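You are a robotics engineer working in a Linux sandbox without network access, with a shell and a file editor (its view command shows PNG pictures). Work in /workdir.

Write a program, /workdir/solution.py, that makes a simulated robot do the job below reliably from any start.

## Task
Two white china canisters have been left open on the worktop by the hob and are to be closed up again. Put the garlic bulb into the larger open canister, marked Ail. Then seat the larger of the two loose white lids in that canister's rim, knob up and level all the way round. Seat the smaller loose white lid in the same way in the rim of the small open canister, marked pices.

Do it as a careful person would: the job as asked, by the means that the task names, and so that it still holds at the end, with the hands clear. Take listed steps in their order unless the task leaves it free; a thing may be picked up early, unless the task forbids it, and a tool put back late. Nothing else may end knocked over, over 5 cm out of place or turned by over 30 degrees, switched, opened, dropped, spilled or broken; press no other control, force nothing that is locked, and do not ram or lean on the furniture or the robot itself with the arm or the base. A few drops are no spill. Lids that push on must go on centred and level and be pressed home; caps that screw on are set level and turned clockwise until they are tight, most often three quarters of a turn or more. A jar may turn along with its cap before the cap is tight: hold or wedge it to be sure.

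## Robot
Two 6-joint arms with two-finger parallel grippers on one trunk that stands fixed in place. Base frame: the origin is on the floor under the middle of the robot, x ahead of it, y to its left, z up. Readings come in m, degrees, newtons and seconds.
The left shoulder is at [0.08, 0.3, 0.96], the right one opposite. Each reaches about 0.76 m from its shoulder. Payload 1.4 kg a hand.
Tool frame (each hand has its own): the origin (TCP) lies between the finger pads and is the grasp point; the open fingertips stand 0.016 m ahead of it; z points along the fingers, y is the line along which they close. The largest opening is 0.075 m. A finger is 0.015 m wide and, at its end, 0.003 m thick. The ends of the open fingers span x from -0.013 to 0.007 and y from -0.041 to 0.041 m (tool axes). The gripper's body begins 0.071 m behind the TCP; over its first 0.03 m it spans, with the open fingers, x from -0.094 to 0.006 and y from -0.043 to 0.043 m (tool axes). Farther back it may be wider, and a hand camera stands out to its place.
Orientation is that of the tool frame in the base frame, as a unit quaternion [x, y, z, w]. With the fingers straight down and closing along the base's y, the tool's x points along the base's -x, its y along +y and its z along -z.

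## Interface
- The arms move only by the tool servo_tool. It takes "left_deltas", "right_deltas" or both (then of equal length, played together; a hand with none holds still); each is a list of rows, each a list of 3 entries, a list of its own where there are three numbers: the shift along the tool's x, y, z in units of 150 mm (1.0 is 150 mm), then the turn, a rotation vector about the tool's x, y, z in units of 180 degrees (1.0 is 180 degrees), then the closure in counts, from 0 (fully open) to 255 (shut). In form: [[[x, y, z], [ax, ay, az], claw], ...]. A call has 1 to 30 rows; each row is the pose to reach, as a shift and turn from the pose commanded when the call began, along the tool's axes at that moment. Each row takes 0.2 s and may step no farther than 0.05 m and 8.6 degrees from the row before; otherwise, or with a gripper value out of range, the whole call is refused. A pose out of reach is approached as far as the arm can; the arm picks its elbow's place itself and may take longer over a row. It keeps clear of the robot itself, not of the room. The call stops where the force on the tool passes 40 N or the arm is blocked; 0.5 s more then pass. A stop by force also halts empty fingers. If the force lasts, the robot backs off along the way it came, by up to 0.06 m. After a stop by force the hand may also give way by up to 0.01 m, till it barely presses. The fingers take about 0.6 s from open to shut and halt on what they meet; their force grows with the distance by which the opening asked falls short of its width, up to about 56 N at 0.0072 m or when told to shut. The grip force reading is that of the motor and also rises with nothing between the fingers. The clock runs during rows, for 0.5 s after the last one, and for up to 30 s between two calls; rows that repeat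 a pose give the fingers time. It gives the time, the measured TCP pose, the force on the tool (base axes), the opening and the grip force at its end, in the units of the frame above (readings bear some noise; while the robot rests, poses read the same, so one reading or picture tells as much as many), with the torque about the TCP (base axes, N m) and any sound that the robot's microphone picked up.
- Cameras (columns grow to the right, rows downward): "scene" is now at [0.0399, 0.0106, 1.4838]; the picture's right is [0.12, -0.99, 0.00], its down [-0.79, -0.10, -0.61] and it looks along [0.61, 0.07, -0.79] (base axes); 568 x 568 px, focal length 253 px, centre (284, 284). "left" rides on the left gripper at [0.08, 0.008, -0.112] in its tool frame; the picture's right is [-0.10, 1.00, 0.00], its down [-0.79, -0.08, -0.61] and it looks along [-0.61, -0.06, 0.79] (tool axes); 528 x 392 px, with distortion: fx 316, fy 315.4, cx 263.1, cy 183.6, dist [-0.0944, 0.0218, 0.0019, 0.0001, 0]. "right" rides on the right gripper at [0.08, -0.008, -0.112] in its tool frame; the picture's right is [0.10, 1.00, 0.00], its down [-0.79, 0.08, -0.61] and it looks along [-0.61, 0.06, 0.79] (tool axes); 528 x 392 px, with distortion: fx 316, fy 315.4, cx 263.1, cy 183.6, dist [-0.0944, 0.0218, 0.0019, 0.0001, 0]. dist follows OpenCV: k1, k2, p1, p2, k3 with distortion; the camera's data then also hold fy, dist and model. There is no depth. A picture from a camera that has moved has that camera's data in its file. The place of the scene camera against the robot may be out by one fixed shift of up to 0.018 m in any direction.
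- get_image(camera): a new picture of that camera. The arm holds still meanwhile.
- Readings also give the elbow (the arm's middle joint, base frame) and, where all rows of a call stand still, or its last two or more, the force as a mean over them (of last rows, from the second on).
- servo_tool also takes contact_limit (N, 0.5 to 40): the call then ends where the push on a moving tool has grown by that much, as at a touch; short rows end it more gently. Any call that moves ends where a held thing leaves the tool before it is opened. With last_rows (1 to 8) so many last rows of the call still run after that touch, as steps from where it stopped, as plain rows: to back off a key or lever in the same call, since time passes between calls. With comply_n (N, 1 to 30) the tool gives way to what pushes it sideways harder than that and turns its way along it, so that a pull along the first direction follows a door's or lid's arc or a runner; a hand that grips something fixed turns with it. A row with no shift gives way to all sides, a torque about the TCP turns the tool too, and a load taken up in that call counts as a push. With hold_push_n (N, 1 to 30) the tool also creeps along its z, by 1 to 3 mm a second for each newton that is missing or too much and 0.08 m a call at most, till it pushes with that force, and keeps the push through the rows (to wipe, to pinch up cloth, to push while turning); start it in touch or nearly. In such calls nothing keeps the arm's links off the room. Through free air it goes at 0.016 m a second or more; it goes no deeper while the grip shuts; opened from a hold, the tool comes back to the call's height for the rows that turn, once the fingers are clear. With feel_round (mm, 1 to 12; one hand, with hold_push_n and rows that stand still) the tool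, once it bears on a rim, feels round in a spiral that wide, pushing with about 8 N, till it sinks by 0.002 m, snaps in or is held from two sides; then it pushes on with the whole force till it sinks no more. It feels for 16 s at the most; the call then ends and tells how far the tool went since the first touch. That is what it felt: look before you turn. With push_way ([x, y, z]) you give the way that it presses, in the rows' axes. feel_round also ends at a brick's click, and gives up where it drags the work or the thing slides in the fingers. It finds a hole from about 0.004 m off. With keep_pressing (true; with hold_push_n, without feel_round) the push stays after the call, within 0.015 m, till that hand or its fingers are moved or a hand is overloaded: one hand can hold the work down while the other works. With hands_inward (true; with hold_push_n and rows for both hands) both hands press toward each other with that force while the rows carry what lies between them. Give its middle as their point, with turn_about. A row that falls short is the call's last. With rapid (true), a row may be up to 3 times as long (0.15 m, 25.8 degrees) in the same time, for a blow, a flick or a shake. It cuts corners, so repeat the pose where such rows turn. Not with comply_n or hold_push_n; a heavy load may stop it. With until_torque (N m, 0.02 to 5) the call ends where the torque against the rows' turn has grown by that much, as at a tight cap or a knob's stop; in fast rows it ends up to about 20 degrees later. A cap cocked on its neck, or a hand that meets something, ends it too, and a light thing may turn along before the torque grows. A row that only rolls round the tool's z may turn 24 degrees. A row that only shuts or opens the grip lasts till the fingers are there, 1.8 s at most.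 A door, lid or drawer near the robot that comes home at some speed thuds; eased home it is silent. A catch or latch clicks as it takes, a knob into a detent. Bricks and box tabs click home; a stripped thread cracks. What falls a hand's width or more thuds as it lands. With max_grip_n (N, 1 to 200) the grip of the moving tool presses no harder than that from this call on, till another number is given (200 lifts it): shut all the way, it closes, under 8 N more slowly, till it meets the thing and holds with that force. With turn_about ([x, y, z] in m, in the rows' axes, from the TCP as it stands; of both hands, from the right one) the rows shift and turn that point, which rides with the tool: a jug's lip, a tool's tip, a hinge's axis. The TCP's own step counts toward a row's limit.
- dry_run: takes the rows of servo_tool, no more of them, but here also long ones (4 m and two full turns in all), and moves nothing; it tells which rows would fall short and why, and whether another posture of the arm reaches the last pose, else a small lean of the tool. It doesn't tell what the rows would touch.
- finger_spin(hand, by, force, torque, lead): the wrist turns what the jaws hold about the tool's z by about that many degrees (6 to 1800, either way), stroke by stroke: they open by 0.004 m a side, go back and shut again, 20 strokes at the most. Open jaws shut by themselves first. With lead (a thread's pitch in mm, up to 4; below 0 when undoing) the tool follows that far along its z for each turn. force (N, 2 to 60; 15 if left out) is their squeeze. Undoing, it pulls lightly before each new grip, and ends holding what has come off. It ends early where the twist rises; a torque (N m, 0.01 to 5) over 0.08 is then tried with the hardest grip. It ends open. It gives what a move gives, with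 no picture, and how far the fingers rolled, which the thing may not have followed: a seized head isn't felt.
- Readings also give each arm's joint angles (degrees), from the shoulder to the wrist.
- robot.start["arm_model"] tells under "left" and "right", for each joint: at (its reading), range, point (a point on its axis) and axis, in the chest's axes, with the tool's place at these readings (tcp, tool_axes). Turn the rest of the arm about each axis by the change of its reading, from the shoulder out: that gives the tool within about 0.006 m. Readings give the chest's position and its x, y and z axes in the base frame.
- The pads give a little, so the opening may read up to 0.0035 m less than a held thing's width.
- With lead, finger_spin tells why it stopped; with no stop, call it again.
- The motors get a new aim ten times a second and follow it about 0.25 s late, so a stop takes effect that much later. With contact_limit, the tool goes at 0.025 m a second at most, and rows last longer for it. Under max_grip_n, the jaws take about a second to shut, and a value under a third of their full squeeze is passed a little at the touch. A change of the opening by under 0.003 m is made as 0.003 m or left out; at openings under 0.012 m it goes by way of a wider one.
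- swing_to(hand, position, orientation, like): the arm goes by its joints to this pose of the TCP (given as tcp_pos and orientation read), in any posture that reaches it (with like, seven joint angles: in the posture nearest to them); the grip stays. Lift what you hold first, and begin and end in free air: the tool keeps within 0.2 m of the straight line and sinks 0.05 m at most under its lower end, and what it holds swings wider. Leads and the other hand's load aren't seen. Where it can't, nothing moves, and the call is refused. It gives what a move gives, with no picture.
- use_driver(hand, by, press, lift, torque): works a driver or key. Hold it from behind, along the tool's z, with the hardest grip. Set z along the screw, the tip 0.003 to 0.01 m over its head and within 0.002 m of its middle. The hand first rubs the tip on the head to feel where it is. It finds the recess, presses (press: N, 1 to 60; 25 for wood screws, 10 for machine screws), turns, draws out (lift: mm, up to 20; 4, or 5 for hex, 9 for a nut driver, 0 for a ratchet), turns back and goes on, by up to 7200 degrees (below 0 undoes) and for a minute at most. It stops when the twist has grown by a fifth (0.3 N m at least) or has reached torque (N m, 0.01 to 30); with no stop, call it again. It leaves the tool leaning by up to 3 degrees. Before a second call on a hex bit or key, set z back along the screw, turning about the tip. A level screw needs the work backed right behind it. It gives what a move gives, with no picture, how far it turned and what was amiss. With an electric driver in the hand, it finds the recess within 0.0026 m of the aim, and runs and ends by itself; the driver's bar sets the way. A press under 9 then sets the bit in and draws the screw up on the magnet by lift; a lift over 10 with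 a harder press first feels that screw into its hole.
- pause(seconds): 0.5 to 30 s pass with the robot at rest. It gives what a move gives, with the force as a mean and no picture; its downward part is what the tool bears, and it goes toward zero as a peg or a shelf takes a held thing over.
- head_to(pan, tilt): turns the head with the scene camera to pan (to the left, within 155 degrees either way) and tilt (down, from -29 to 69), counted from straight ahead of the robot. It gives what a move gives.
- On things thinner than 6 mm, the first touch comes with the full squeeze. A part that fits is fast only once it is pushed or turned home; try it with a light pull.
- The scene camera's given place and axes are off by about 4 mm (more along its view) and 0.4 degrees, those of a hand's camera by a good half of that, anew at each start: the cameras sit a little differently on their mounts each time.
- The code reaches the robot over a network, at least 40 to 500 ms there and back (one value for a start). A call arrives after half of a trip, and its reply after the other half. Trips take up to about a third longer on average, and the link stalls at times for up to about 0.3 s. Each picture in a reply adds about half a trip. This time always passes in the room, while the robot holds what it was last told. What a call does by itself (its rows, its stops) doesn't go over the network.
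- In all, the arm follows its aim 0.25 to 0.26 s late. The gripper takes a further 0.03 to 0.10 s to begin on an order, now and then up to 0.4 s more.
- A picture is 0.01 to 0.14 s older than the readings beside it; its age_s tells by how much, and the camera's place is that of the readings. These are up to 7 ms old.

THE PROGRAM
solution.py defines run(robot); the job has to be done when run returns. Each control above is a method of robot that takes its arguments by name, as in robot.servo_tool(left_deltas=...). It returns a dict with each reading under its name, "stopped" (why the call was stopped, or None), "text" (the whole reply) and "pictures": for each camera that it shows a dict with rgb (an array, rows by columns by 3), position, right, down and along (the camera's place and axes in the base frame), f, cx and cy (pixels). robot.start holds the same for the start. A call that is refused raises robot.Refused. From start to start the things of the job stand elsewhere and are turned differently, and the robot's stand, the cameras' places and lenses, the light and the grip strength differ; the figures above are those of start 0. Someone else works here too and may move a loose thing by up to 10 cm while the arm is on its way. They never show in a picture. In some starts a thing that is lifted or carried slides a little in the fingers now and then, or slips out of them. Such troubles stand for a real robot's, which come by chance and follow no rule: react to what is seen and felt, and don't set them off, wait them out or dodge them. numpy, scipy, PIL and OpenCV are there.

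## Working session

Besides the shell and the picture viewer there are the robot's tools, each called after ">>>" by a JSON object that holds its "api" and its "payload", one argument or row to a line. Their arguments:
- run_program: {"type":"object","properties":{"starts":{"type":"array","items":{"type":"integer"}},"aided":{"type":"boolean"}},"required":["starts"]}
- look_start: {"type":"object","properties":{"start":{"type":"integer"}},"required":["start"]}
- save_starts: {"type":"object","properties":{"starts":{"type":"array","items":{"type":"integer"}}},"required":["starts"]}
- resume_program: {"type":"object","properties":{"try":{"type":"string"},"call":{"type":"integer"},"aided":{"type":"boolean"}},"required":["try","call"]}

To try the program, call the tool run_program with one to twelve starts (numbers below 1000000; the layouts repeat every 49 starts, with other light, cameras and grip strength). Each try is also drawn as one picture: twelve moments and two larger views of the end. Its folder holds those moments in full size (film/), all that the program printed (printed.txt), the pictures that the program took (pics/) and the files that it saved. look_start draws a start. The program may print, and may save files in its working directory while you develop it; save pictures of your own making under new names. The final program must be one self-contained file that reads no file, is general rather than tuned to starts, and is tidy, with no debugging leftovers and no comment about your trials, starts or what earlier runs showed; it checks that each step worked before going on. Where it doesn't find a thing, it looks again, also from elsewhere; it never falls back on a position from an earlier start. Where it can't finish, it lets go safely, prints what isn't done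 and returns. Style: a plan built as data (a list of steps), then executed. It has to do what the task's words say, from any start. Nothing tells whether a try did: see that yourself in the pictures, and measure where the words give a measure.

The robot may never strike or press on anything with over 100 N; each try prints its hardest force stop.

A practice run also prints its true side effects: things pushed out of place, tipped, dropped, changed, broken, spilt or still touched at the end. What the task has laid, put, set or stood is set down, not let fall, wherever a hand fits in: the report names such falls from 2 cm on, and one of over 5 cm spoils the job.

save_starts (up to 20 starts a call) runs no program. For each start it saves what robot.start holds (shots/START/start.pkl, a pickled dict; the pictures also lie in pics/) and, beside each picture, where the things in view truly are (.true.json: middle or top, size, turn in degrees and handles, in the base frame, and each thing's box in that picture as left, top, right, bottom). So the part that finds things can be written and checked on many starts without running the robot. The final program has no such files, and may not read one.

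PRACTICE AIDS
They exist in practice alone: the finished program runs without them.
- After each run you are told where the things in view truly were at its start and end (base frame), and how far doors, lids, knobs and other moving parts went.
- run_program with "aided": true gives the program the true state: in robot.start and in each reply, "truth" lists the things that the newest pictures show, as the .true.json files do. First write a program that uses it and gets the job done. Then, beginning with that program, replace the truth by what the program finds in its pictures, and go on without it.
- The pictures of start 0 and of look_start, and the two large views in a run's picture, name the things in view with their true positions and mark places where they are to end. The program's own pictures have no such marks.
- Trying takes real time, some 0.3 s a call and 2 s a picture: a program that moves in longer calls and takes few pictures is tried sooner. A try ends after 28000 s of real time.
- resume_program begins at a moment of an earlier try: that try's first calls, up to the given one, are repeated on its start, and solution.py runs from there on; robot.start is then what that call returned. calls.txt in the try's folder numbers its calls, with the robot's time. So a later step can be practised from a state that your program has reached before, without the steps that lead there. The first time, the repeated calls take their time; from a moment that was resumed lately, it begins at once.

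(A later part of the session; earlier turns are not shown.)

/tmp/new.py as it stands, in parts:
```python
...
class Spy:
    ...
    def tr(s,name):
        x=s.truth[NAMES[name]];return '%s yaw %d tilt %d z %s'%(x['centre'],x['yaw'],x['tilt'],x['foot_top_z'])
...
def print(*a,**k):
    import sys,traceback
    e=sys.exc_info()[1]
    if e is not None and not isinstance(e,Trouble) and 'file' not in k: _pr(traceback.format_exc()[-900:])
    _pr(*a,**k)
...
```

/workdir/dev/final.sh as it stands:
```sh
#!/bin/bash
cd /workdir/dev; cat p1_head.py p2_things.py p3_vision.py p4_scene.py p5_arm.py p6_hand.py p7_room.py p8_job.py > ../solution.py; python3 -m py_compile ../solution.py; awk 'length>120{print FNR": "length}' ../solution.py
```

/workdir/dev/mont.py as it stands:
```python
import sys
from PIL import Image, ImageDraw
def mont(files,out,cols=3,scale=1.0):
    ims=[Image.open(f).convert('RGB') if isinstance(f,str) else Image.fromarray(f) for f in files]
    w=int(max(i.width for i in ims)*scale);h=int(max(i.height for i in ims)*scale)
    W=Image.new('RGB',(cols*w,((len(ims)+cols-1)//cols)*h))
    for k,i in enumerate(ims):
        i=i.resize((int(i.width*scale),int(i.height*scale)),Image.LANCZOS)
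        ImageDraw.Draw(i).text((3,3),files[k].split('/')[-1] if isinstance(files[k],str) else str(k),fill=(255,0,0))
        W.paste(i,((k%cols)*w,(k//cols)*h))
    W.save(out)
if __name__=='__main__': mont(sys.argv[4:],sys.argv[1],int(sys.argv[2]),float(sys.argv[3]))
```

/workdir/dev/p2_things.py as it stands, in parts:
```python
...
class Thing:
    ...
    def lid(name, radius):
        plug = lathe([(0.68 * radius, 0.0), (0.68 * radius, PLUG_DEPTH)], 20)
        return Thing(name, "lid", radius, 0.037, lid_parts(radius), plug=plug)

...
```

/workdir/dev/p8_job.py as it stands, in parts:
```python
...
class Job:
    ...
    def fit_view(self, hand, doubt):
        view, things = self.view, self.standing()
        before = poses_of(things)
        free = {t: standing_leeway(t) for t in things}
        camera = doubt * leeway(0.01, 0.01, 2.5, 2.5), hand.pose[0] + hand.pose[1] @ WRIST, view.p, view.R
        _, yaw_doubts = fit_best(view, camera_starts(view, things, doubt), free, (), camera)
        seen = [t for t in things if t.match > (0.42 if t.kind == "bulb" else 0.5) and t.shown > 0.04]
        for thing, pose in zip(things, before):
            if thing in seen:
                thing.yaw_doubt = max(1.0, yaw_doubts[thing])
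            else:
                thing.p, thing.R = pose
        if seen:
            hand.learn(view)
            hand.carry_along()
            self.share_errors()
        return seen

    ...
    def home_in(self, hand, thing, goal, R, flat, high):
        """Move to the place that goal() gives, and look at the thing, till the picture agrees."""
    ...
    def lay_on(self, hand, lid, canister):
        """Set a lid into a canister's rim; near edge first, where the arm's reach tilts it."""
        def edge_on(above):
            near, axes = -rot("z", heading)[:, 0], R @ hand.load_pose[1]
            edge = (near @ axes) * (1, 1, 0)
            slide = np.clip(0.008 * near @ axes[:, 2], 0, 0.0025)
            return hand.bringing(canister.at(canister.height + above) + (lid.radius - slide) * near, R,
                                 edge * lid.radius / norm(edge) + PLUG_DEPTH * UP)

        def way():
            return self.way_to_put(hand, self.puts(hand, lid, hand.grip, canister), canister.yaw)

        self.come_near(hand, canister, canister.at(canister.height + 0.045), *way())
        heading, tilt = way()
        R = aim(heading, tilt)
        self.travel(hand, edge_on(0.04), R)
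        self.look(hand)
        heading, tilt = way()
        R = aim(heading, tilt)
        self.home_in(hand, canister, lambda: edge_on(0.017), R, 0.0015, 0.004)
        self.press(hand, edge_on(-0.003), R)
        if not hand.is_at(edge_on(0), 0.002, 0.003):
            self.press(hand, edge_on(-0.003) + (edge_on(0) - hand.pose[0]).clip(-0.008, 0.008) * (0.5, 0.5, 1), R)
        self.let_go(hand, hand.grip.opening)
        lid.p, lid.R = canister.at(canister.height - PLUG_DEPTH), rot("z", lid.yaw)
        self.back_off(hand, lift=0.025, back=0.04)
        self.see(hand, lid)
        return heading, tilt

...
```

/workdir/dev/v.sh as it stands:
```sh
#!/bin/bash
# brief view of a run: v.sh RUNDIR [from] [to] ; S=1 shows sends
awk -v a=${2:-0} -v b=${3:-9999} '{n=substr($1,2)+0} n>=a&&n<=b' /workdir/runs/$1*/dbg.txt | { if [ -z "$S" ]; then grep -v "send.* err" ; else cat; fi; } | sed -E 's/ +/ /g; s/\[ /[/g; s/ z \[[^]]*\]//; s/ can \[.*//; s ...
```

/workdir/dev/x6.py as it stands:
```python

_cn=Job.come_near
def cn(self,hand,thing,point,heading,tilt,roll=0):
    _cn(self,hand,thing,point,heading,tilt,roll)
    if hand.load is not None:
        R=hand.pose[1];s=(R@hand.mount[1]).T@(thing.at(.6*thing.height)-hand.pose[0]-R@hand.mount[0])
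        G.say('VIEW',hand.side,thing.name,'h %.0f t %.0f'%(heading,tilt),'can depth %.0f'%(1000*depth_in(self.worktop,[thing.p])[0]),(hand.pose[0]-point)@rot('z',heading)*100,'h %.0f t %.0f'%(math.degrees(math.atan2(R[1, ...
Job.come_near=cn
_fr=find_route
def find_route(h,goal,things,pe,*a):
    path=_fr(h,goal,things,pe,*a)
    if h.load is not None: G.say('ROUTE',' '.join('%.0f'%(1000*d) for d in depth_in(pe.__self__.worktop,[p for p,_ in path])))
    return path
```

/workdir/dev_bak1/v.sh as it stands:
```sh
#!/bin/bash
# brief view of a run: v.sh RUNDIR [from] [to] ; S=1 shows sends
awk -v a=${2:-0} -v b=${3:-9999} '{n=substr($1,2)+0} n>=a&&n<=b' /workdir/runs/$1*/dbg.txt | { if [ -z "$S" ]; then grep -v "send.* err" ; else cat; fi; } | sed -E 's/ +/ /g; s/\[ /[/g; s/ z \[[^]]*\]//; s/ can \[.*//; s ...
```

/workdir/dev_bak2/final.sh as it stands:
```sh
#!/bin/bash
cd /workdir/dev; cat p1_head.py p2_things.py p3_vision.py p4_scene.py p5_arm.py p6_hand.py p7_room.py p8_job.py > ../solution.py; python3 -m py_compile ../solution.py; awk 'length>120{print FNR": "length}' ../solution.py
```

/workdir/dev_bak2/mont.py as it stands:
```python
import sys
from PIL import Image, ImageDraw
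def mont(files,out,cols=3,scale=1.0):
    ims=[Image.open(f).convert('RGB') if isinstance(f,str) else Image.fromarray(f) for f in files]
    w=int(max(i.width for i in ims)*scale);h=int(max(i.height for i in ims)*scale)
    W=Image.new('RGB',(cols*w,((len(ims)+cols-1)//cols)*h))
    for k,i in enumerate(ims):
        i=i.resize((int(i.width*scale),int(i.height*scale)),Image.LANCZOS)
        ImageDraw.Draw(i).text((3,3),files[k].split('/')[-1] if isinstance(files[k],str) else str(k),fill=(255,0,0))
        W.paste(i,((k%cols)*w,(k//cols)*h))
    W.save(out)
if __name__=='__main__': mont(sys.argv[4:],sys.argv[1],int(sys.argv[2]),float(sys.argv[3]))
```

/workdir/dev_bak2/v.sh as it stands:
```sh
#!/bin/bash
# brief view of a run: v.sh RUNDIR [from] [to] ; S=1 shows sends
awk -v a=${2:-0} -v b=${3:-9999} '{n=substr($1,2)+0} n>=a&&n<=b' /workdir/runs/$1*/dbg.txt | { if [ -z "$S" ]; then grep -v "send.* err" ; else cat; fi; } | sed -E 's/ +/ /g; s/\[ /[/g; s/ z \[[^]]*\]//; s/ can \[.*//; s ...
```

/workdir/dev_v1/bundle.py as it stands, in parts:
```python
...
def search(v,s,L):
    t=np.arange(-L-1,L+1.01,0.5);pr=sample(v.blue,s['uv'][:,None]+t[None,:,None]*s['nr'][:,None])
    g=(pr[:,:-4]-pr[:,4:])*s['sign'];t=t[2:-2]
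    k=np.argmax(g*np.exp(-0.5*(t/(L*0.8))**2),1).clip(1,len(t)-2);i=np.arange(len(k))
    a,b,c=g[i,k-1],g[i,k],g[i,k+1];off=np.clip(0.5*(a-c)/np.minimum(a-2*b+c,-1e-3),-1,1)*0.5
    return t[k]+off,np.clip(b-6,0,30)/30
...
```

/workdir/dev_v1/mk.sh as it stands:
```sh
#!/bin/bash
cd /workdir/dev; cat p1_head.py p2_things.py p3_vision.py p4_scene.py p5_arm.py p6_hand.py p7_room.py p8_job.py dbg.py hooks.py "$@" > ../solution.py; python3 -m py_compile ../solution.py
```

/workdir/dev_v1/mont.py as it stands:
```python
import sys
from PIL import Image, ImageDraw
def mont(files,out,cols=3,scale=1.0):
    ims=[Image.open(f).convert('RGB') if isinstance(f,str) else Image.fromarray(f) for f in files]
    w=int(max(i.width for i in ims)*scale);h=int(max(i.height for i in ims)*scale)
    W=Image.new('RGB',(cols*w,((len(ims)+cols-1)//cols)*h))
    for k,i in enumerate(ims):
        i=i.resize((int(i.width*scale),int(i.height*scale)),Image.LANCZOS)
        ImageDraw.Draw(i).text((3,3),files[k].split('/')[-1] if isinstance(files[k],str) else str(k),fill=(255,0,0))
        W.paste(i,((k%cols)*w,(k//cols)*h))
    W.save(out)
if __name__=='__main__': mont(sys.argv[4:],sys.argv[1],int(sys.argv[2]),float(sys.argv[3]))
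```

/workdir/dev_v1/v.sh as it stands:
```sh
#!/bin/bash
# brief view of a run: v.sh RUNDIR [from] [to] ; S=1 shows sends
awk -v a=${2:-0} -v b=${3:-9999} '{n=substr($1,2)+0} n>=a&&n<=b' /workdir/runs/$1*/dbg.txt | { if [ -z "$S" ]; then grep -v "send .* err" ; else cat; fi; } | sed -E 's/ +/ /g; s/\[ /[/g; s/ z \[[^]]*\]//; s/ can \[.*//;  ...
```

```bash
cd /workdir; for n in 5 48 32; do echo == $n; k=$(grep -m1 TROUBLE runs/043_start$n/dbg.txt | sed 's/^\[\([0-9]*\) .*/\1/'); W=190 dev/v.sh 043_start$n/ $((k-9)) $((k+12)) | grep -v ROUTE; done; for n in 6 23 38 27 26; do grep "VIEW.*right" runs/043_start$n/dbg.txt | cut -d' ' -f3-; done
```

```text
== 5
== 48
== 32
VIEW right large canister h 11 t 56 can depth 53 [-9.7 11.5  3.5] h 8 t 46 depth 40 match 0.84 shown 0.65 sight 0.43 -0.44
VIEW right large canister h 11 t 56 can depth 52 [-9.1 11.1  3.4] h 8 t 55 depth 40 match 0.80 shown 0.51 sight 0.62 -0.46
VIEW right large canister h 14 t 59 can depth 69 [-9.1 10.   3.6] h 8 t 59 depth 43 match 0.76 shown 0.41 sight 0.69 -0.38
VIEW right large canister h 23 t 46 can depth 56 [-9.  11.2  3. ] h 20 t 38 depth 14 match 0.83 shown 0.50 sight 0.39 -0.41
VIEW right large canister h 15 t 46 can depth 125 [-7.4 -3.8  3.6] h 17 t 45 depth 62 match 0.83 shown 0.62 sight 0.44 0.17
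VIEW right large canister h 34 t 50 can depth 124 [-8.2 -0.5  3.6] h 32 t 40 depth 59 match 0.77 shown 0.27 sight 0.45 0.04
VIEW right small canister h 9 t 80 can depth 156 [-12.9   6.2   3.1] h 7 t 63 depth 112 match 0.96 shown 0.42 sight 0.60 -0.22
VIEW right large canister h 32 t 41 can depth 53 [-3.6 13.3  3.5] h -6 t 40 depth 48 match 0.86 shown 0.39 sight 0.42 -0.31awk: fatal: cannot open file `/workdir/runs/043_start5/*/dbg.txt' for reading: No such file or directory
awk: fatal: cannot open file `/workdir/runs/043_start48/*/dbg.txt' for reading: No such file or directory
awk: fatal: cannot open file `/workdir/runs/043_start32/*/dbg.txt' for reading: No such file or directory
```

```bash
cd /workdir; for n in 5 48 32; do echo == $n; k=$(grep -m1 TROUBLE runs/043_start$n/dbg.txt | sed 's/^\[\([0-9]*\) .*/\1/'); W=190 dev/v.sh 043_start$n $((k-9)) $((k+12)) | grep -v ROUTE; done
```

```text
== 5
[69 204s] PUT [1.7 84. ] tilt now 84
[73 211s] look right lc:0.91/0.09 shift [19.5 -15.6 -1.2] tilt 83 s21 LOAD 0.86 0.81 grip [3.3 -0. 2.8] lean 23.7 yaw 12 TRUE [0.775, -0.258, 1.051] yaw -167 tilt 23
[73 211s] REL est [-4.9 -5.9 28.9] lean 23.7 dyaw 1 TRUE [-5. -6. 28.5] lean 23 dyaw 1
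[77 217s] look right sc:0.97/0.21 shift [19.4 -16. -0.9] tilt 84 s22 LOAD 0.86 0.81 grip [3.3 -0. 2.8] lean 24.2 yaw 12 TRUE [0.772, -0.253, 1.061] yaw -167 tilt 24
[77 217s] REL est [-8.5 -0.8 38.5] lean 24.2 dyaw 1 TRUE [-8. -1. 38.5] lean 24 dyaw 1
[77 217s] TROUBLE the right hand doesn't see the large canister where it was
[80 229s] survey lc(805,-267,11)0.00 sc(699,-10,19)0.00 ll(225,-292,13)0.00 sl(532,114,40)0.00 sc(941,-185,0)0.00
[80 229s] PUT [1.3 80. ] tilt now 39
[82 236s] look right lc:0.95/0.24 sc:0.85/0.40 shift [19.3 -13.5 -0.2] tilt 64 s35 LOAD 0.96 0.81 grip [3.4 -0. 2.5] lean 4.3 yaw 10 TRUE [0.651, -0.191, 1.078] yaw -170 tilt 4
[82 236s] VIEW right large canister h 1 t 80 can depth 94 [-12.9 6.4 3.6] h -0 t 64 depth 46 match 0.95 shown 0.24 sight 0.67 -0.24
[82 236s] PUT [1.3 84. ] tilt now 64
[84 241s] PUT [1.5 84. ] tilt now 84
[88 248s] look right lc:0.92/0.07 sc:0.83/0.13 shift [18.5 -14.4 -1.4] tilt 84 s23 LOAD 0.85 0.81 grip [3.3 0. 2.9] lean 24.2 yaw 11 TRUE [0.773, -0.254, 1.056] yaw -167 tilt 24
[88 248s] REL est [-8.4 -1.7 32.8] lean 24.2 dyaw -0 TRUE [-7. -2. 33.5] lean 24 dyaw 1
== 48
[79 189s] look left lc:0.86/0.76 sc:0.68/0.23 shift [26.4 4.5 -7.3] tilt 53 s207 LOAD 0.88 0.72 grip [-1.2 -0. 2.6] lean 0.3 yaw 0 TRUE [0.437, 0.098, 0.957] yaw 91 tilt 0
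[79 189s] PUT [-37.7 53.1] tilt now 53
[81 193s] look left lc:0.79/0.30 sc:0.76/0.45 sc:0.99/0.12 shift [22.4 2.1 -8.9] tilt 36 s41 LOAD 0.76 0.72 grip [-0.8 0. 2.1] lean 17.0 yaw -27 TRUE [0.502, 0.167, 1.057] yaw 66 tilt 18
[81 193s] VIEW left small canister h -38 t 53 can depth 221 [-14.4 -1.2 3.1] h -41 t 36 depth 92 match 0.76 shown 0.45 sight 0.24 0.07
[81 193s] PUT [-39.9 52.9] tilt now 36
[83 199s] look left lc:0.69/0.63 sc:0.53/0.44 sc:0.54/0.38 shift [22.1 3.1 -7.5] tilt 52 s13 LOAD 0.78 0.72 grip [-0.9 -0. 2.4] lean 0.8 yaw -27 TRUE [0.629, 0.093, 1.041] yaw 64 tilt 1
[83 199s] REL est [1.4 4.7 40.3] lean 0.8 dyaw 3 TRUE [1. 5. 40.5] lean 1 dyaw 6
[83 199s] PUT [-41.7 53. ] tilt now 52
[87 207s] look left lc:0.67/0.62 sc?:0.50/0.42 sc:0.98/0.05 shift [21.7 2.2 -7.3] tilt 53 s27 LOAD 0.81 0.72 grip [-1. -0. 2.4] lean 0.4 yaw -30 TRUE [0.625, 0.087, 1.019] yaw 61 tilt 1
[87 207s] REL est [-1.8 -1.5 18.3] lean 0.4 dyaw -0 TRUE [-3. -1. 18.5] lean 1 dyaw 3
[87 207s] TROUBLE the left hand doesn't see the small canister where it was
[90 219s] survey lc(687,-72,17)0.00 sc(642,98,-30)0.00 sl(230,291,9)0.00 sc(833,-161,-0)0.00
[90 219s] PUT [-41.8 52.9] tilt now 39
[92 226s] look left lc:0.75/0.31 sc:0.63/0.37 sc:0.99/0.16 shift [23.1 1.4 -9.4] tilt 37 s31 LOAD 0.83 0.73 grip [-0.8 -0. 2. ] lean 15.8 yaw -29 TRUE [0.519, 0.181, 1.058] yaw 65 tilt 17
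[92 226s] VIEW left small canister h -42 t 53 can depth 221 [-13.9 -0.2 3.2] h -44 t 37 depth 95 match 0.63 shown 0.37 sight 0.25 0.03
[92 226s] PUT [-43.4 52.6] tilt now 37
[94 232s] look left lc:0.66/0.61 sc:0.54/0.43 sc?:0.44/0.28 shift [21.1 2.9 -7.2] tilt 52 s11 LOAD 0.73 0.72 grip [-0.6 0. 2.1] lean 1.2 yaw -25 TRUE [0.626, 0.096, 1.042] yaw 65 tilt 1
[94 232s] REL est [-1.2 7.3 41.1] lean 1.2 dyaw 5 TRUE [-2. 8. 41.5] lean 1 dyaw 7
[94 232s] PUT [-47.3 53.2] tilt now 52
[97 239s] look left lc:0.71/0.58 sc:0.59/0.34 shift [20.8 1.4 -6.7] tilt 53 s19 LOAD 0.74 0.72 grip [-0.6 -0. 1.9] lean 0.9 yaw -28 TRUE [0.625, 0.087, 1.017] yaw 61 tilt 1
[97 239s] REL est [-2.6 -1.7 16.3] lean 0.9 dyaw 1 TRUE [-3. -1. 16.5] lean 1 dyaw 3
[99 241s] look left lc:0.70/0.58 sc:0.54/0.36 shift [20.7 1.1 -6.9] tilt 53 s19 LOAD 0.75 0.72 grip [-0.5 0. 1.8] lean 0.3 yaw -28 TRUE [0.626, 0.088, 1.018] yaw 61 tilt 1
[99 241s] REL est [-1.2 -0.7 17.4] lean 0.3 dyaw 2 TRUE [-2. 0. 17.5] lean 1 dyaw 3
== 32
[13 59s] look left sc?:0.19/0.07 gg:0.58/1.00 sc:0.76/0.30 shift [-15.5 -3.1 -2. ] tilt 56 s27 
[13 59s] look left sc?:0.02/0.11 gg:0.81/1.00 sc:0.72/0.12 shift [-24.1 -5.8 0.3] tilt 56 s27 
[16 68s] look left gg:0.78/1.00 sc:0.68/0.24 shift [-25.5 -6.4 1.6] tilt 55 s5 
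[20 73s] look left gg:0.85/1.00 sc:0.67/0.24 shift [-25.8 -6.5 1.8] tilt 56 s5 
[21 73s] look left gg:0.85/1.00 sc:0.69/0.23 shift [-25.8 -6.4 1.8] tilt 56 s5 
[22 73s] look left gg:0.85/1.00 sc:0.69/0.23 shift [-25.8 -6.4 1.9] tilt 56 s5 
[22 73s] TROUBLE the left hand doesn't get into place at the garlic
[27 89s] survey lc(623,-173,43)0.00 sc(671,0,-22)0.00 ll(525,-60,-20)0.00 sl(365,113,51)0.00 gg(721,183,-0)0.00 sc(804,-167,0)0.00
[27 89s] PLAN garlic cost 21.8 left grip 8/25 way [-16.1 62. ] off bearing -6 off axis -16 (array([56., 8., 90.]), 0)
[29 111s] look left sc:0.54/0.43 gg:0.82/1.00 shift [-22.9 -1.3 2. ] tilt 55 s50 
[31 114s] look left sc:0.60/0.19 gg:0.76/1.00 sc:0.90/0.20 shift [-23.9 -1.6 2.7] tilt 64 s43 
```

```bash
cd /workdir/runs; python3 ../dev/mont.py /tmp/m4.png 2 0.7 043_start48/d083_left.jpg 043_start48/d087_left.jpg 043_start5/d073_right.jpg 043_start5/d077_right.jpg; sed -n 66,265p ../dev/p3_vision.py
```

```text
def contour(view, corners, spacing):
    """Points along a convex body's outline, their outward normals, and the outline in pixels."""
    order = cv2.convexHull((view.flat(corners) * 1000).astype(np.float32), returnPoints=False)[:, 0]
    loop = corners[order]
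    polygon = view.project(loop)
    edges = np.roll(polygon, -1, 0) - polygon
    lengths = np.linalg.norm(edges, axis=1) + 1e-9
    ends = np.r_[0, np.cumsum(lengths)]
    steps = np.arange(spacing / 2, ends[-1], spacing)
    k = np.searchsorted(ends, steps) - 1
    share = ((steps - ends[k]) / lengths[k])[:, None]
    points = loop[k] * (1 - share) + np.roll(loop, -1, 0)[k] * share
    return points, np.c_[edges[k, 1], -edges[k, 0]] / lengths[k, None], polygon


def within(polygon, uv, margin):
    edges = np.roll(polygon, -1, 0) - polygon
    outward = np.c_[edges[:, 1], -edges[:, 0]] / (np.linalg.norm(edges, axis=1)[:, None] + 1e-9)
    return np.max(uv @ outward.T - np.sum(polygon * outward, 1), 1) < margin


def outlines(view, things, others, spacing, masked=True, faint=False):
    """For each thing its outline points in sight, their normals (from white to less white) and their share.

    With faint, the points where a thing stands before another white one count too.
    """
    present = [t for t in list(things) + list(others) if view.faces(t)]
    shapes = {t: [contour(view, body, spacing) for body in t.bodies(view.p)] for t in present}
    found = {}
    for thing in (t for t in things if t in shapes):
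        pieces, whole = [], 0
        curves = list(shapes[thing])
        if thing.mouth is not None and (view.p - thing.at(thing.height)) @ thing.R[:, 2] > 0.2 * norm(view.p - thing.p):
            curves.append(contour(view, thing.p + thing.mouth @ thing.R.T, spacing))
        for index, (points, normals, _) in enumerate(curves):
            is_mouth = index == len(shapes[thing])
            uv = view.project(points)
            keep = np.ones(len(uv), bool)
            for k, (_, _, polygon) in enumerate(shapes[thing]):
                if k != index and not is_mouth:
                    keep &= ~within(polygon, uv, 0.5)
            whole += keep.sum()
            if masked:
                keep &= sample(view.open, uv) > 0.9
            for other in present:
                behind = norm((other.p - view.p)[:2]) > norm((thing.p - view.p)[:2]) + 0.03
                if other is not thing and not (behind and (is_mouth or faint)):
                    for _, _, polygon in shapes[other]:
                        keep &= ~within(polygon, uv, 1.0)
            pieces.append((points[keep], -normals[keep] if is_mouth else normals[keep]))
        points, normals = (np.concatenate(x) for x in zip(*pieces))
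        if len(points):
            found[thing] = points, normals, len(points) / whole
    return found


def off_white(step):
    """How much a step in colour looks like the edge of something white."""
    return np.maximum(step[..., 3], 0.2 * np.linalg.norm(step[..., :3], axis=-1))


def seek_edges(image, uv, normals, reach, measure=off_white, faint=4.0, strong=22.0):
    """How far along each normal the image's steepest step lies, and how plain that edge is (0 to 1)."""
    t = np.arange(-reach - 1.5, reach + 1.51, 0.5)
    profile = sample(image, uv[:, None] + t[None, :, None] * normals[:, None])
    fall, t = measure(profile[:, :-4] - profile[:, 4:]), t[2:-2]
    peaks = np.zeros_like(fall)
    peaks[:, 1:-1] = (fall[:, 1:-1] >= fall[:, :-2]) & (fall[:, 1:-1] >= fall[:, 2:])
    merit = peaks * np.sqrt(np.maximum(fall, 0)) * np.exp(-0.5 * (t / reach) ** 2)
    k, i = merit.argmax(1).clip(1, len(t) - 2), np.arange(len(uv))
    a, b, c = fall[i, k - 1], fall[i, k], fall[i, k + 1]
    offset = t[k] + 0.5 * np.clip(0.5 * (a - c) / np.minimum(a - 2 * b + c, -1e-6), -1, 1)
    return offset, np.clip((b - faint) / (strong - faint), 0, 1) * peaks[i, k]


def leeway(shift, lift, lean, spin):
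    """How a pose may be off, as columns of shift and turn: metres sideways and upward, degrees of lean and spin."""
    return np.diag(np.r_[shift, shift, lift, np.radians([lean, lean, spin])] + 1e-6)


def standing_leeway(thing):
    """How the pose of a thing that isn't held may be off."""
    if thing.raised:
        return leeway(0.005, 0.003, 4, 5)
    return leeway(0.007 if thing.kind == "bulb" else 0.003, 0, 0, thing.yaw_doubt * thing.square)


def rate_outlines(view, things, others, spacing):
    """Note on each thing how much of its outline is in sight, and how much of that lies on an edge."""
    seen, good, count = outlines(view, things, others, spacing), 0.0, 20
    for thing in things:
        thing.match = thing.shown = 0.0
        if thing in seen:
            points, normals, thing.shown = seen[thing]
            offset, plain = seek_edges(view.fine, view.project(points), normals, 3.0)
            near = 2.5 if thing.kind == "bulb" and spacing > 2 else 1.0
            thing.match = float(np.mean(np.minimum(2 * plain, 1) * np.exp(-0.5 * (offset / near) ** 2)))
            good, count = good + thing.match * len(points), count + len(points)
    return good / count


def fit_outlines(view, free, others=(), camera=None, reaches=(9, 7, 5, 4, 3, 2.5, 2.5), spacing=4):
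    """Move the free things ({thing: leeway}) and the camera onto the picture's edges.

    camera, if it may move, is (leeway, the point that it turns about, its expected place and axes).
    Gives the merit of the fit and the doubt that is left about each thing's yaw.
    """
    things = list(free)
    give, pivot, p, R = camera or (leeway(0, 0, 0, 0), view.p, view.p, view.R)
    known = prior = block_diag(*[np.linalg.inv(modes @ modes.T) for modes in [give, *free.values()]])
    total = np.zeros(len(prior))
    total[:6] = np.r_[view.p + view.R @ R.T @ (pivot - p) - pivot, turn_of(view.R @ R.T)]
    pivot = pivot + total[:3]
    for reach in reaches:
        blocks = []
        for thing, (points, normals, _) in outlines(view, things, others, spacing, faint=spacing > 2).items():
            offset, plain = seek_edges(view.fine, view.project(points), normals, reach)
            slope, at = view.slopes(points, normals), 6 + 6 * things.index(thing)
            rows = np.zeros((len(points), len(prior)))
            rows[:, :6] = -np.c_[slope, np.cross(points - pivot, slope)]
            rows[:, at:at + 6] = np.c_[slope, np.cross(points - thing.p, slope)]
            blocks.append((rows, offset, plain * (0.15 if thing.kind == "bulb" else 1.0)))
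        if not blocks:
            break
        rows, offset, plain = (np.concatenate(x) for x in zip(*blocks))
        step = np.zeros(len(prior))
        for _ in range(4):
            weight = plain / (1 + ((offset - rows @ step) / (0.3 * reach)) ** 2) / max(1.0, 0.35 * reach) ** 2 / 3
            known = rows.T @ (rows * weight[:, None]) + prior
            step = np.linalg.solve(known, rows.T @ (weight * offset) - prior @ total)
        total += step
        spin = turn(step[3:6])
        view.p, view.R, pivot = pivot + spin @ (view.p - pivot) + step[:3], spin @ view.R, pivot + step[:3]
        for thing, own in zip(things, step[6:].reshape(-1, 6)):
            thing.p, thing.R = thing.p + own[:3], turn(own[3:]) @ thing.R
    merit = rate_outlines(view, things, others, spacing) - 0.004 * total @ prior @ total
    return merit, dict(zip(things, np.degrees(np.sqrt(np.diag(np.linalg.inv(known))[11::6]))))


def fit_best(view, starts, free, others=(), camera=None):
    """Fit from each start (poses of the camera and the free things) and keep the best fit."""
    movers, fits = [view, *free], []
    for start in starts:
        restore(movers, start)
        fits.append((fit_outlines(view, free, others, camera), poses_of(movers)))
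    result, poses = max(fits, key=lambda fit: fit[0][0])
    restore(movers, poses)
    rate_outlines(view, list(free), others, 4)
    return result


def pixel_shifts(across, down):
    return np.stack(np.meshgrid(*[3 * np.arange(-(n // 3), n // 3 + 1) for n in (across, down)]), -1).reshape(-1, 2)


def rate_shifts(view, things, others, shifts):
    """For each shift of the things' outlines in the picture, how well they fall on its edges."""
    seen = list(outlines(view, things, others, 9, masked=False).values())
    if not seen:
        return np.zeros(len(shifts))
    uv, normals = view.project(np.concatenate([s[0] for s in seen])), np.concatenate([s[1] for s in seen])
    near = np.all(np.abs(uv - view.c) < view.c + 20 + np.abs(shifts).max(0), 1)
    uv, normals = (uv[near] + shifts[:, None]).astype(np.float32), normals[near].astype(np.float32)
    fall = np.clip((sample(view.soft, uv - 2 * normals) - sample(view.soft, uv + 2 * normals)) / 30, 0, 1)
    sight = sample(view.open, uv)
    return np.sum(fall * sight, 1) / (np.sum(sight, 1) + 15)


def camera_starts(view, things, doubt):
    """Starts for a fit: the camera as it is expected, and where a search lays the outlines best on the edges."""
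    span = int(12 + 27 * doubt)
    shifts, p, R, hopes = pixel_shifts(span, span), view.p, view.R, []
    axes = rot("z", math.degrees(math.atan2(R[1, 2], R[0, 2])))
    steps = (-1, -0.5, 0, 0.5, 1) if doubt > 0.6 else (-1, 0, 1)
    for step in itertools.product(steps, (-1, 0, 1) if doubt > 0.6 else (0,), steps):
        view.p = p + 0.012 * doubt * axes @ step
        merit = rate_shifts(view, things, (), shifts)
        merit *= np.exp(-0.05 * (np.sum(shifts ** 2, 1) / span ** 2 + np.dot(step, step) / 2))
        across, down = shifts[merit.argmax()] / view.f
        hopes.append((merit.max(), (view.p, R @ turn([down, -across, 0]))))
    view.p, picked = p, []
    for _, pose in sorted(hopes, key=lambda hope: -hope[0]):
        if all(norm(pose[0] - other[0]) > 0.01 * doubt for other in picked):
            picked.append(pose)
    return [[pose] + poses_of(things) for pose in [(p, R)] + picked[:5 if doubt > 0.3 else 2]]


def thing_starts(view, thing, others, poses, shifts):
    """Starts for a fit: the thing as it is expected, and the best of these poses, shifted in the picture."""
    expected, hopes = (thing.p, thing.R), []
    for thing.p, thing.R in poses:
        merit = rate_shifts(view, [thing], others, shifts)
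        depth = (thing.p - view.p) @ view.R[:, 2]
        hopes.append((merit.max(), (thing.p + view.R[:, :2] @ (shifts[merit.argmax()] / view.f) * depth, thing.R)))
    hopes.sort(key=lambda hope: -hope[0])
    return [[(view.p, view.R), pose] for pose in [expected] + [pose for _, pose in hopes[:5]]]
```

View /tmp/m4.png

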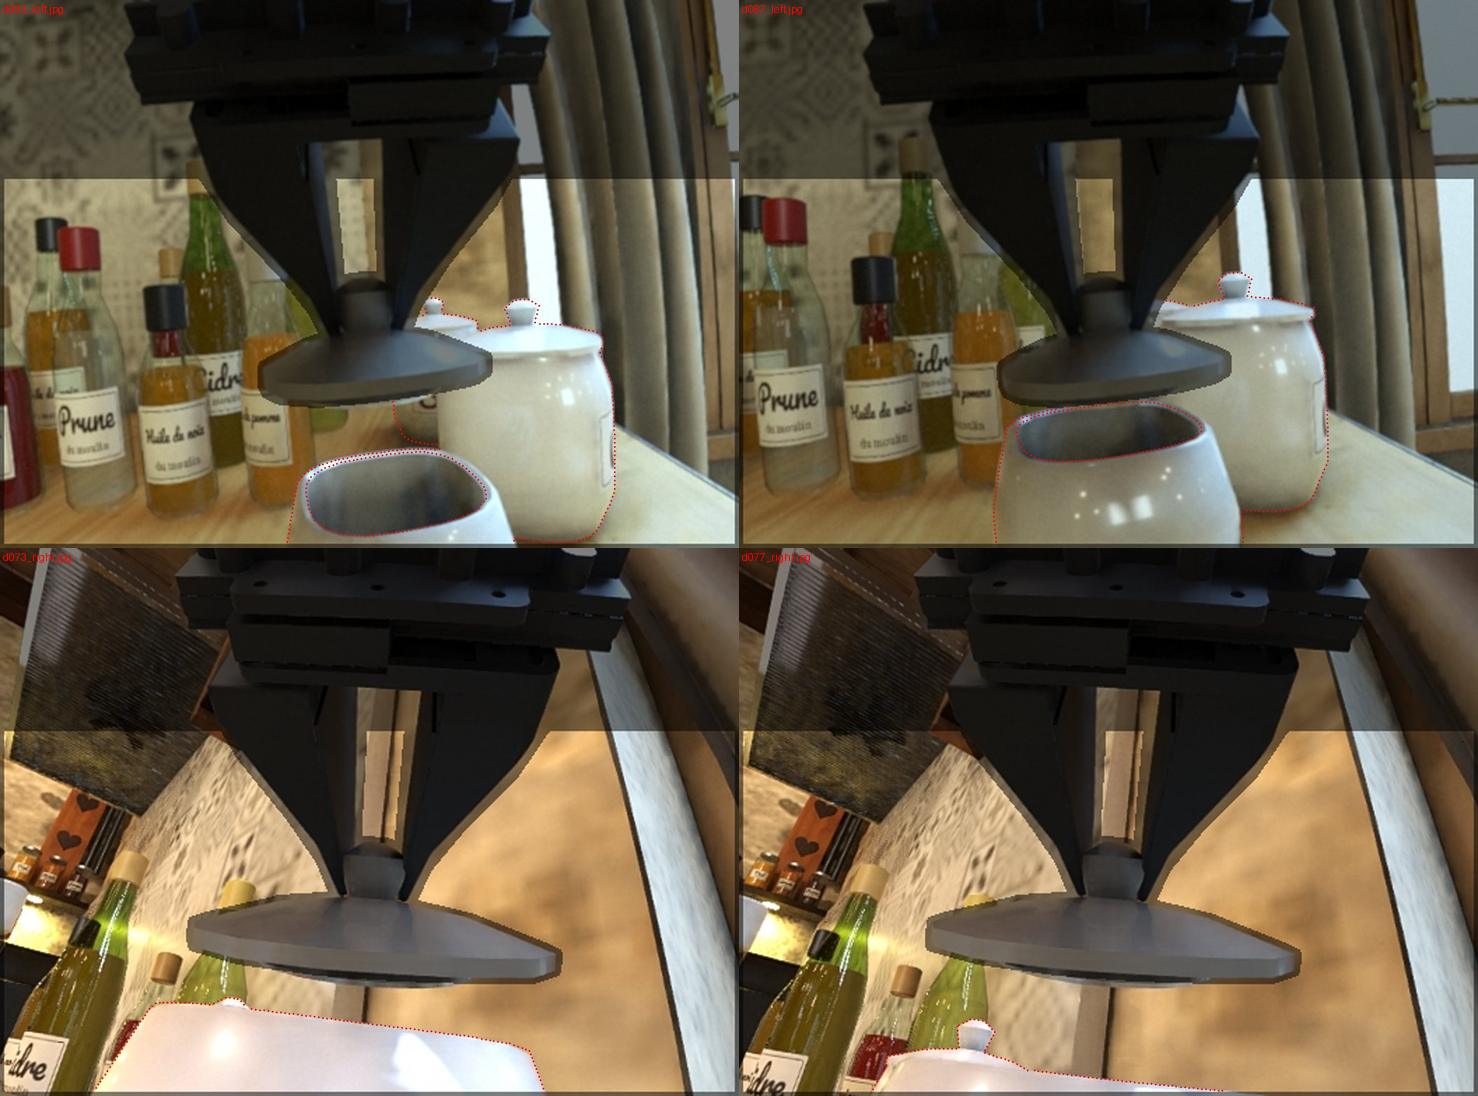

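```bash
cd /workdir/dev; python3 - <<'E'
s=open('p8_job.py').read()
def rep(a,b):
    global s
    assert s.count(a)==1,(s.count(a),a);s=s.replace(a,b)
rep("""t.match > (0.42 if t.kind == "bulb" else 0.5) and""","""t.match > (0.42 if t.kind == "bulb" or doubt < 0.3 else 0.5) and""")
rep("""        self.home_in(hand, canister, lambda: edge_on(0.017), R, 0.0015, 0.004)
""","""        # The plug of a leaning lid is clear of the rim, so it can wait lower, with more of the canister in sight.
        hover = 0.017 - 0.0003 * min(lid.lean, 20)
        self.home_in(hand, canister, lambda: edge_on(hover), R, 0.0015, 0.004)
""")
open('p8_job.py','w').write(s)
E
./mk.sh x6.py; cat p2_things.py | sed -n 1,30p; sed -n 76,96p p2_things.py
```

```text
# ---------------------------------------------------------------- the things and their shapes

def lathe(profile, corners, power=3.0):
    """Corner points of a convex body with a rounded-square section; profile is (radius, height) pairs."""
    t = np.arange(corners) * 2 * np.pi / corners
    ring = np.c_[np.cos(t), np.sin(t)]
    ring /= (np.sum(np.abs(ring) ** power, axis=1) ** (1 / power))[:, None]
    return np.concatenate([np.c_[ring * r, np.full(corners, z)] for r, z in profile])


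PLUG_DEPTH = 0.006
KNOB_HEIGHT = 0.031


def lid_parts(radius, foot=0.0, power=3.0):
    dome = [(radius, 0.0058), (radius, 0.0098), (0.6 * radius, 0.0163), (0.0072, 0.0198)]
    knob = [(0.0072, 0.0198), (0.011, 0.0318), (0.0046, 0.0366)]
    return [lathe(profile, 20, power) + foot * UP for profile in (dome, knob)]


def barrel(radius, height, power=3.0):
    profile = np.array([(0.852, 0.0), (0.991, 0.18), (1.001, 0.45), (1.002, 0.73), (0.9285, 0.865), (0.844, 1.005)])
    return lathe(profile * (radius, height), 28, power)


class Thing:
    """Convex parts that stand at p (the middle of the foot), turned by R."""

    def __init__(self, name, kind, radius, height, parts, mouth=None, plug=None, square=True, handled=True):
        self.name, self.kind, self.radius, self.height = name, kind, radius, height


def make_things():
    def canister(name, radius, height):
        mouth = lathe([(0.82 * radius - 0.0025, 1.005 * height)], 28)
        return Thing(name, "canister", radius, height, [barrel(radius, height)], mouth)

    def lid(name, radius):
        plug = lathe([(0.68 * radius, 0.0), (0.68 * radius, PLUG_DEPTH)], 20)
        return Thing(name, "lid", radius, 0.037, lid_parts(radius), plug=plug)

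    bulb = [(0.0165, 0.0007), (0.0228, 0.0037), (0.027, 0.0097), (0.0282, 0.016), (0.0257, 0.0239), (0.0192, 0.0311),
            (0.008, 0.0377)]
    things = [canister("large canister", 0.055, 0.11), canister("small canister", 0.0377, 0.088),
              lid("large lid", 0.0485), lid("small lid", 0.0336),
              Thing("garlic", "bulb", 0.028, 0.051, [lathe(bulb, 20, 2.0)], square=False),
              Thing("salt canister", "closed", 0.05, 0.141,
                    [barrel(0.05, 0.11, 2.0)] + lid_parts(0.044, 0.11 - PLUG_DEPTH, 2.0), square=False, handled=False)]
    return {thing.name: thing for thing in things}
```

>>> {"api": "run_program", "payload": {
  "starts": [5,48,39,19,8],
  "aided": true
}}

```text
start 5: the program ran to its end; ended at 291 s after 112 calls; force stops 0; side effects: none; picture: runs/044_start5/film.png
truly, at the start (base frame, m): garlic bulb middle [0.675, 0.147, 0.926], turned -4.0 degrees; garlic canister middle [0.78, -0.252, 0.955], turned 12.0 degrees; garlic canister lid middle [0.573, -0.053, 0.918], turned -140.0 degrees; spice canister lid middle [0.51, 0.128, 0.918], turned 40.0 degrees; spice canister middle [0.679, 0.004, 0.944], turned 108.0 degrees; dishwasher program dial middle [0.53, -0.102, 0.777], turned to 0.0 degrees (shut 0.0, open 240.0); dishwasher power button middle [0.494, -0.053, 0.771], slid to -0.0 (shut 0.0, open 0.002); dishwasher start button middle [0.734, -0.294, 0.771], slid to -0.0 (shut 0.0, open 0.002)
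truly, at the end (base frame, m): garlic bulb middle [0.787, -0.251, 0.93], turned -43.0 degrees; garlic canister middle [0.78, -0.252, 0.955], turned 12.0 degrees; garlic canister lid middle [0.775, -0.252, 1.022], turned -166.0 degrees; spice canister lid middle [0.701, -0.064, 1.0], turned 22.0 degrees; spice canister middle [0.703, -0.064, 0.944], turned 109.0 degrees
truly, parts that move: dishwasher program dial turns from 0 (shut) to 240 (open) degrees: 0 at the start, 0 to 0 on the way, 0 at the end; dishwasher power button slides from 0 (shut) to 2 (open) mm: -0 at the start, -0 to -0 on the way, -0 at the end; dishwasher start button slides from 0 (shut) to 2 (open) mm: -0 at the start, -0 to -0 on the way, -0 at the end

start 48: the program ran to its end; ended at 236 s after 99 calls; force stops 0; side effects: none; picture: runs/044_start48/film.png
truly, at the start (base frame, m): garlic bulb middle [0.566, 0.25, 0.926], turned -84.0 degrees; garlic canister middle [0.672, -0.083, 0.955], turned -72.0 degrees; garlic canister lid middle [0.487, -0.029, 0.918], turned 138.0 degrees; spice canister lid middle [0.443, 0.095, 0.918], turned 91.0 degrees; spice canister middle [0.628, 0.088, 0.944], turned -32.0 degrees; dishwasher program dial middle [0.53, -0.102, 0.777], turned to 0.0 degrees (shut 0.0, open 240.0); dishwasher power button middle [0.494, -0.053, 0.771], slid to -0.0 (shut 0.0, open 0.002); salt canister middle [0.819, -0.171, 0.955], turned -135.0 degrees
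truly, at the end (base frame, m): garlic canister middle [0.672, -0.083, 0.955], turned -72.0 degrees; garlic canister lid middle [0.671, -0.083, 1.022], turned 109.0 degrees; spice canister lid middle [0.625, 0.091, 1.0], turned 61.0 degrees; spice canister middle [0.628, 0.088, 0.944], turned -32.0 degrees
truly, parts that move: dishwasher program dial turns from 0 (shut) to 240 (open) degrees: 0 at the start, 0 to 0 on the way, 0 at the end; dishwasher power button slides from 0 (shut) to 2 (open) mm: -0 at the start, -0 to -0 on the way, -0 at the end; dishwasher start button slides from 0 (shut) to 2 (open) mm: -0 at the start, -0 to -0 on the way, -0 at the end

start 39: the program ran to its end; ended at 344 s after 152 calls; force stops 0; side effects: none; picture: runs/044_start39/film.png
truly, at the start (base frame, m): garlic bulb middle [0.738, 0.221, 0.926], turned 164.0 degrees; garlic canister middle [0.745, -0.042, 0.955], turned -70.0 degrees; garlic canister lid middle [0.521, -0.049, 0.918], turned 83.0 degrees; spice canister lid middle [0.56, 0.124, 0.918], turned -147.0 degrees; spice canister middle [0.705, 0.11, 0.944], turned 52.0 degrees; dishwasher program dial middle [0.601, -0.173, 0.777], turned to 0.0 degrees (shut 0.0, open 240.0)
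truly, at the end (base frame, m): garlic canister middle [0.745, -0.042, 0.955], turned -70.0 degrees; garlic canister lid middle [0.743, -0.042, 1.022], turned 110.0 degrees; spice canister lid middle [0.706, 0.108, 1.0], turned -129.0 degrees; spice canister middle [0.705, 0.11, 0.944], turned 52.0 degrees
truly, parts that move: dishwasher program dial turns from 0 (shut) to 240 (open) degrees: 0 at the start, 0 to 0 on the way, 0 at the end; dishwasher power button slides from 0 (shut) to 2 (open) mm: -0 at the start, -0 to -0 on the way, -0 at the end
seat the large lid on the large canister: the large lid isn't seated true

start 19: the program ran to its end; ended at 330 s after 129 calls; force stops 0; side effects: none; picture: runs/044_start19/film.png
truly, at the start (base frame, m): garlic bulb middle [0.73, 0.19, 0.926], turned -93.0 degrees; garlic canister middle [0.752, -0.131, 0.955], turned 61.0 degrees; garlic canister lid middle [0.512, -0.1, 0.918], turned -64.0 degrees; spice canister lid middle [0.556, 0.045, 0.918], turned -165.0 degrees; spice canister middle [0.682, -0.008, 0.944], turned 23.0 degrees; dishwasher power button middle [0.565, -0.195, 0.771], slid to -0.0 (shut 0.0, open 0.002); dishwasher program dial middle [0.601, -0.243, 0.777], turned to 0.0 degrees (shut 0.0, open 240.0)
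truly, at the end (base frame, m): garlic bulb middle [0.762, -0.128, 0.93], turned -142.0 degrees; garlic canister middle [0.751, -0.13, 0.955], turned 61.0 degrees; garlic canister lid middle [0.747, -0.13, 1.022], turned -116.0 degrees; spice canister lid middle [0.68, -0.009, 1.0], turned -156.0 degrees; spice canister middle [0.682, -0.009, 0.944], turned 23.0 degrees
truly, parts that move: dishwasher power button slides from 0 (shut) to 2 (open) mm: -0 at the start, -0 to -0 on the way, -0 at the end; dishwasher program dial turns from 0 (shut) to 240 (open) degrees: 0 at the start, 0 to 0 on the way, 0 at the end; dishwasher start button slides from 0 (shut) to 2 (open) mm: -0 at the start, -0 to -0 on the way, -0 at the end

start 8: the program ran to its end; ended at 289 s after 123 calls; force stops 0; side effects: none; picture: runs/044_start8/film.png
truly, at the start (base frame, m): garlic bulb middle [0.768, 0.202, 0.926], turned -117.0 degrees; garlic canister middle [0.655, -0.186, 0.955], turned -128.0 degrees; garlic canister lid middle [0.547, -0.086, 0.918], turned 100.0 degrees; spice canister lid middle [0.612, 0.077, 0.918], turned -30.0 degrees; spice canister middle [0.735, 0.016, 0.944], turned 123.0 degrees; dishwasher program dial middle [0.601, -0.243, 0.777], turned to 0.0 degrees (shut 0.0, open 240.0)
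truly, at the end (base frame, m): garlic canister middle [0.655, -0.186, 0.955], turned -128.0 degrees; garlic canister lid middle [0.655, -0.185, 1.022], turned 52.0 degrees; spice canister lid middle [0.731, 0.019, 1.0], turned -58.0 degrees; spice canister middle [0.735, 0.016, 0.944], turned 123.0 degrees
truly, parts that move: dishwasher program dial turns from 0 (shut) to 240 (open) degrees: 0 at the start, 0 to 0 on the way, 0 at the end; dishwasher power button slides from 0 (shut) to 2 (open) mm: -0 at the start, -0 to -0 on the way, -0 at the end
```

```bash
cd /workdir; cat > /tmp/e/off.py <<'E'
import glob,re,os,sys,numpy as np
for d in sorted(glob.glob('/workdir/runs/*_start*')):
    r=int(os.path.basename(d)[:3])
    if r<int(sys.argv[1]) or not os.path.exists(d+'/dbg.txt'): continue
    L=open(d+'/dbg.txt').read().split('\n');last=None;out=[]
    for a,b in zip(L,L[1:]):
        if 'REL' in b and 'TRUE' in b and ' look ' in a:
            v=re.findall(r'\[([^\]]*)\]',b);est,tr=(np.array(x.split(),float) for x in v[1:3]);lean=float(re.search(r'lean ([\d.]+)',b).group(1))
            if 'LOAD' in a and 'TRUE' in a and tr[2]>8: last=(est,tr,lean,re.search(r'tilt (\d+) s(-?\d+)',a).groups())
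            elif last:
                if last[2]>9: out.append('lean %2.0f t%s s%s hover %s -> %s %.0f'%(last[2],*last[3],last[1].round().astype(int),tr.round().astype(int),np.hypot(*tr[:2])))
                last=None
    if out: print(os.path.basename(d),' | '.join(out))
E
python3 /tmp/e/off.py 22 | cut -c1-200
```

```text
022_start27 lean 21 t80 s6 hover [-1  0 30] -> [4 1 0] 4
022_start8 lean 22 t80 s20 hover [-4  2 32] -> [-3  1  0] 3
026_start1 lean 18 t74 s14 hover [-4 -2 30] -> [ 0 -1  0] 1
026_start6 lean 14 t67 s17 hover [-1  1 24] -> [ 3 -3  0] 4
027_start11 lean 14 t70 s15 hover [-3  2 28] -> [0 1 0] 1
027_start19 lean 18 t74 s13 hover [-4 -3 34] -> [-2 -1  0] 2
027_start7 lean 13 t58 s11 hover [-4 -1 26] -> [-5 -2  0] 5
028_start20 lean 13 t69 s12 hover [-4  3 26] -> [-1  1  0] 1
028_start21 lean 12 t68 s8 hover [-2 -1 26] -> [-1  0  0] 1
028_start31 lean 11 t68 s17 hover [-4  1 24] -> [-1  1  0] 1
029_start32 lean 18 t73 s19 hover [-2  1 24] -> [5 0 0] 5
029_start42 lean 16 t76 s10 hover [-3 -2 30] -> [0 2 0] 2
030_start42 lean 17 t76 s9 hover [-3 -1 34] -> [0 0 0] 0
030_start48 lean 10 t65 s21 hover [-1 -1 26] -> [0 0 0] 0
030_start54 lean 21 t80 s9 hover [-5 -2 30] -> [-1 -2  0] 2 | lean 14 t70 s13 hover [-2 -4 28] -> [ 0 -1  0] 1
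030_start57 lean 22 t80 s23 hover [-7  4 26] -> [-5  2  0] 5
030_start73 lean 19 t75 s10 hover [ 2  3 36] -> [6 5 0] 8 | lean 12 t68 s7 hover [-6  2 18] -> [-2  4  0] 4
030_start76 lean 24 t84 s5 hover [-6  1 30] -> [-2  3  0] 4
030_start88 lean 23 t80 s19 hover [-7 -3 30] -> [-6 -4  0] 7 | lean  9 t65 s21 hover [-3 -1 26] -> [-3 -2  0] 4
042_start986 lean 12 t68 s21 hover [-1  0 24] -> [ 1 -1  0] 1
043_start27 lean 20 t79 s9 hover [-6  0 24] -> [-4 -1  0] 4
043_start32 lean 12 t67 s9 hover [-4 -4 24] -> [3 0 0] 3
043_start48 lean  9 t65 s18 hover [-2  0 24] -> [-1  0  0] 1
043_start5 lean 24 t84 s23 hover [-7 -2 34] -> [ 2 -1  0] 2 | lean 13 t69 s11 hover [-3 -3 22] -> [-1 -1  0] 1
043_start6 lean 12 t67 s20 hover [-2  2 20] -> [0 1 0] 1
044_start19 lean 18 t75 s5 hover [-7  1 34] -> [-4  0  0] 4 | lean 10 t65 s23 hover [-3 -2 22] -> [-2  0  0] 2
044_start39 lean 21 t80 s17 hover [-6 -2 32] -> [-6  0  0] 6 | lean  9 t65 s22 hover [-3  0 18] -> [ 1 -2  0] 2
044_start48 lean 21 t74 s118 hover [-5  5 22] -> [-3  3  0] 4
044_start5 lean 24 t83 s25 hover [-9 -1 28] -> [-5  0  0] 5 | lean 12 t68 s12 hover [-2 -1 22] -> [-2  0  0] 2
044_start8 lean 21 t80 s21 hover [-6  3 22] -> [-4  3  0] 5
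```

```bash
cd /workdir/dev; ./final.sh; mkdir -p ../dev_bak3; cp p*.py fake.py ../dev_bak3/; cp ../solution.py ../dev_bak3/solution_final_045.py; wc ../solution.py; python3 -m pyflakes ../solution.py 2>&1 | head
```

```text
 1560  9856 77960 ../solution.py
python3.13: No module named pyflakes
```

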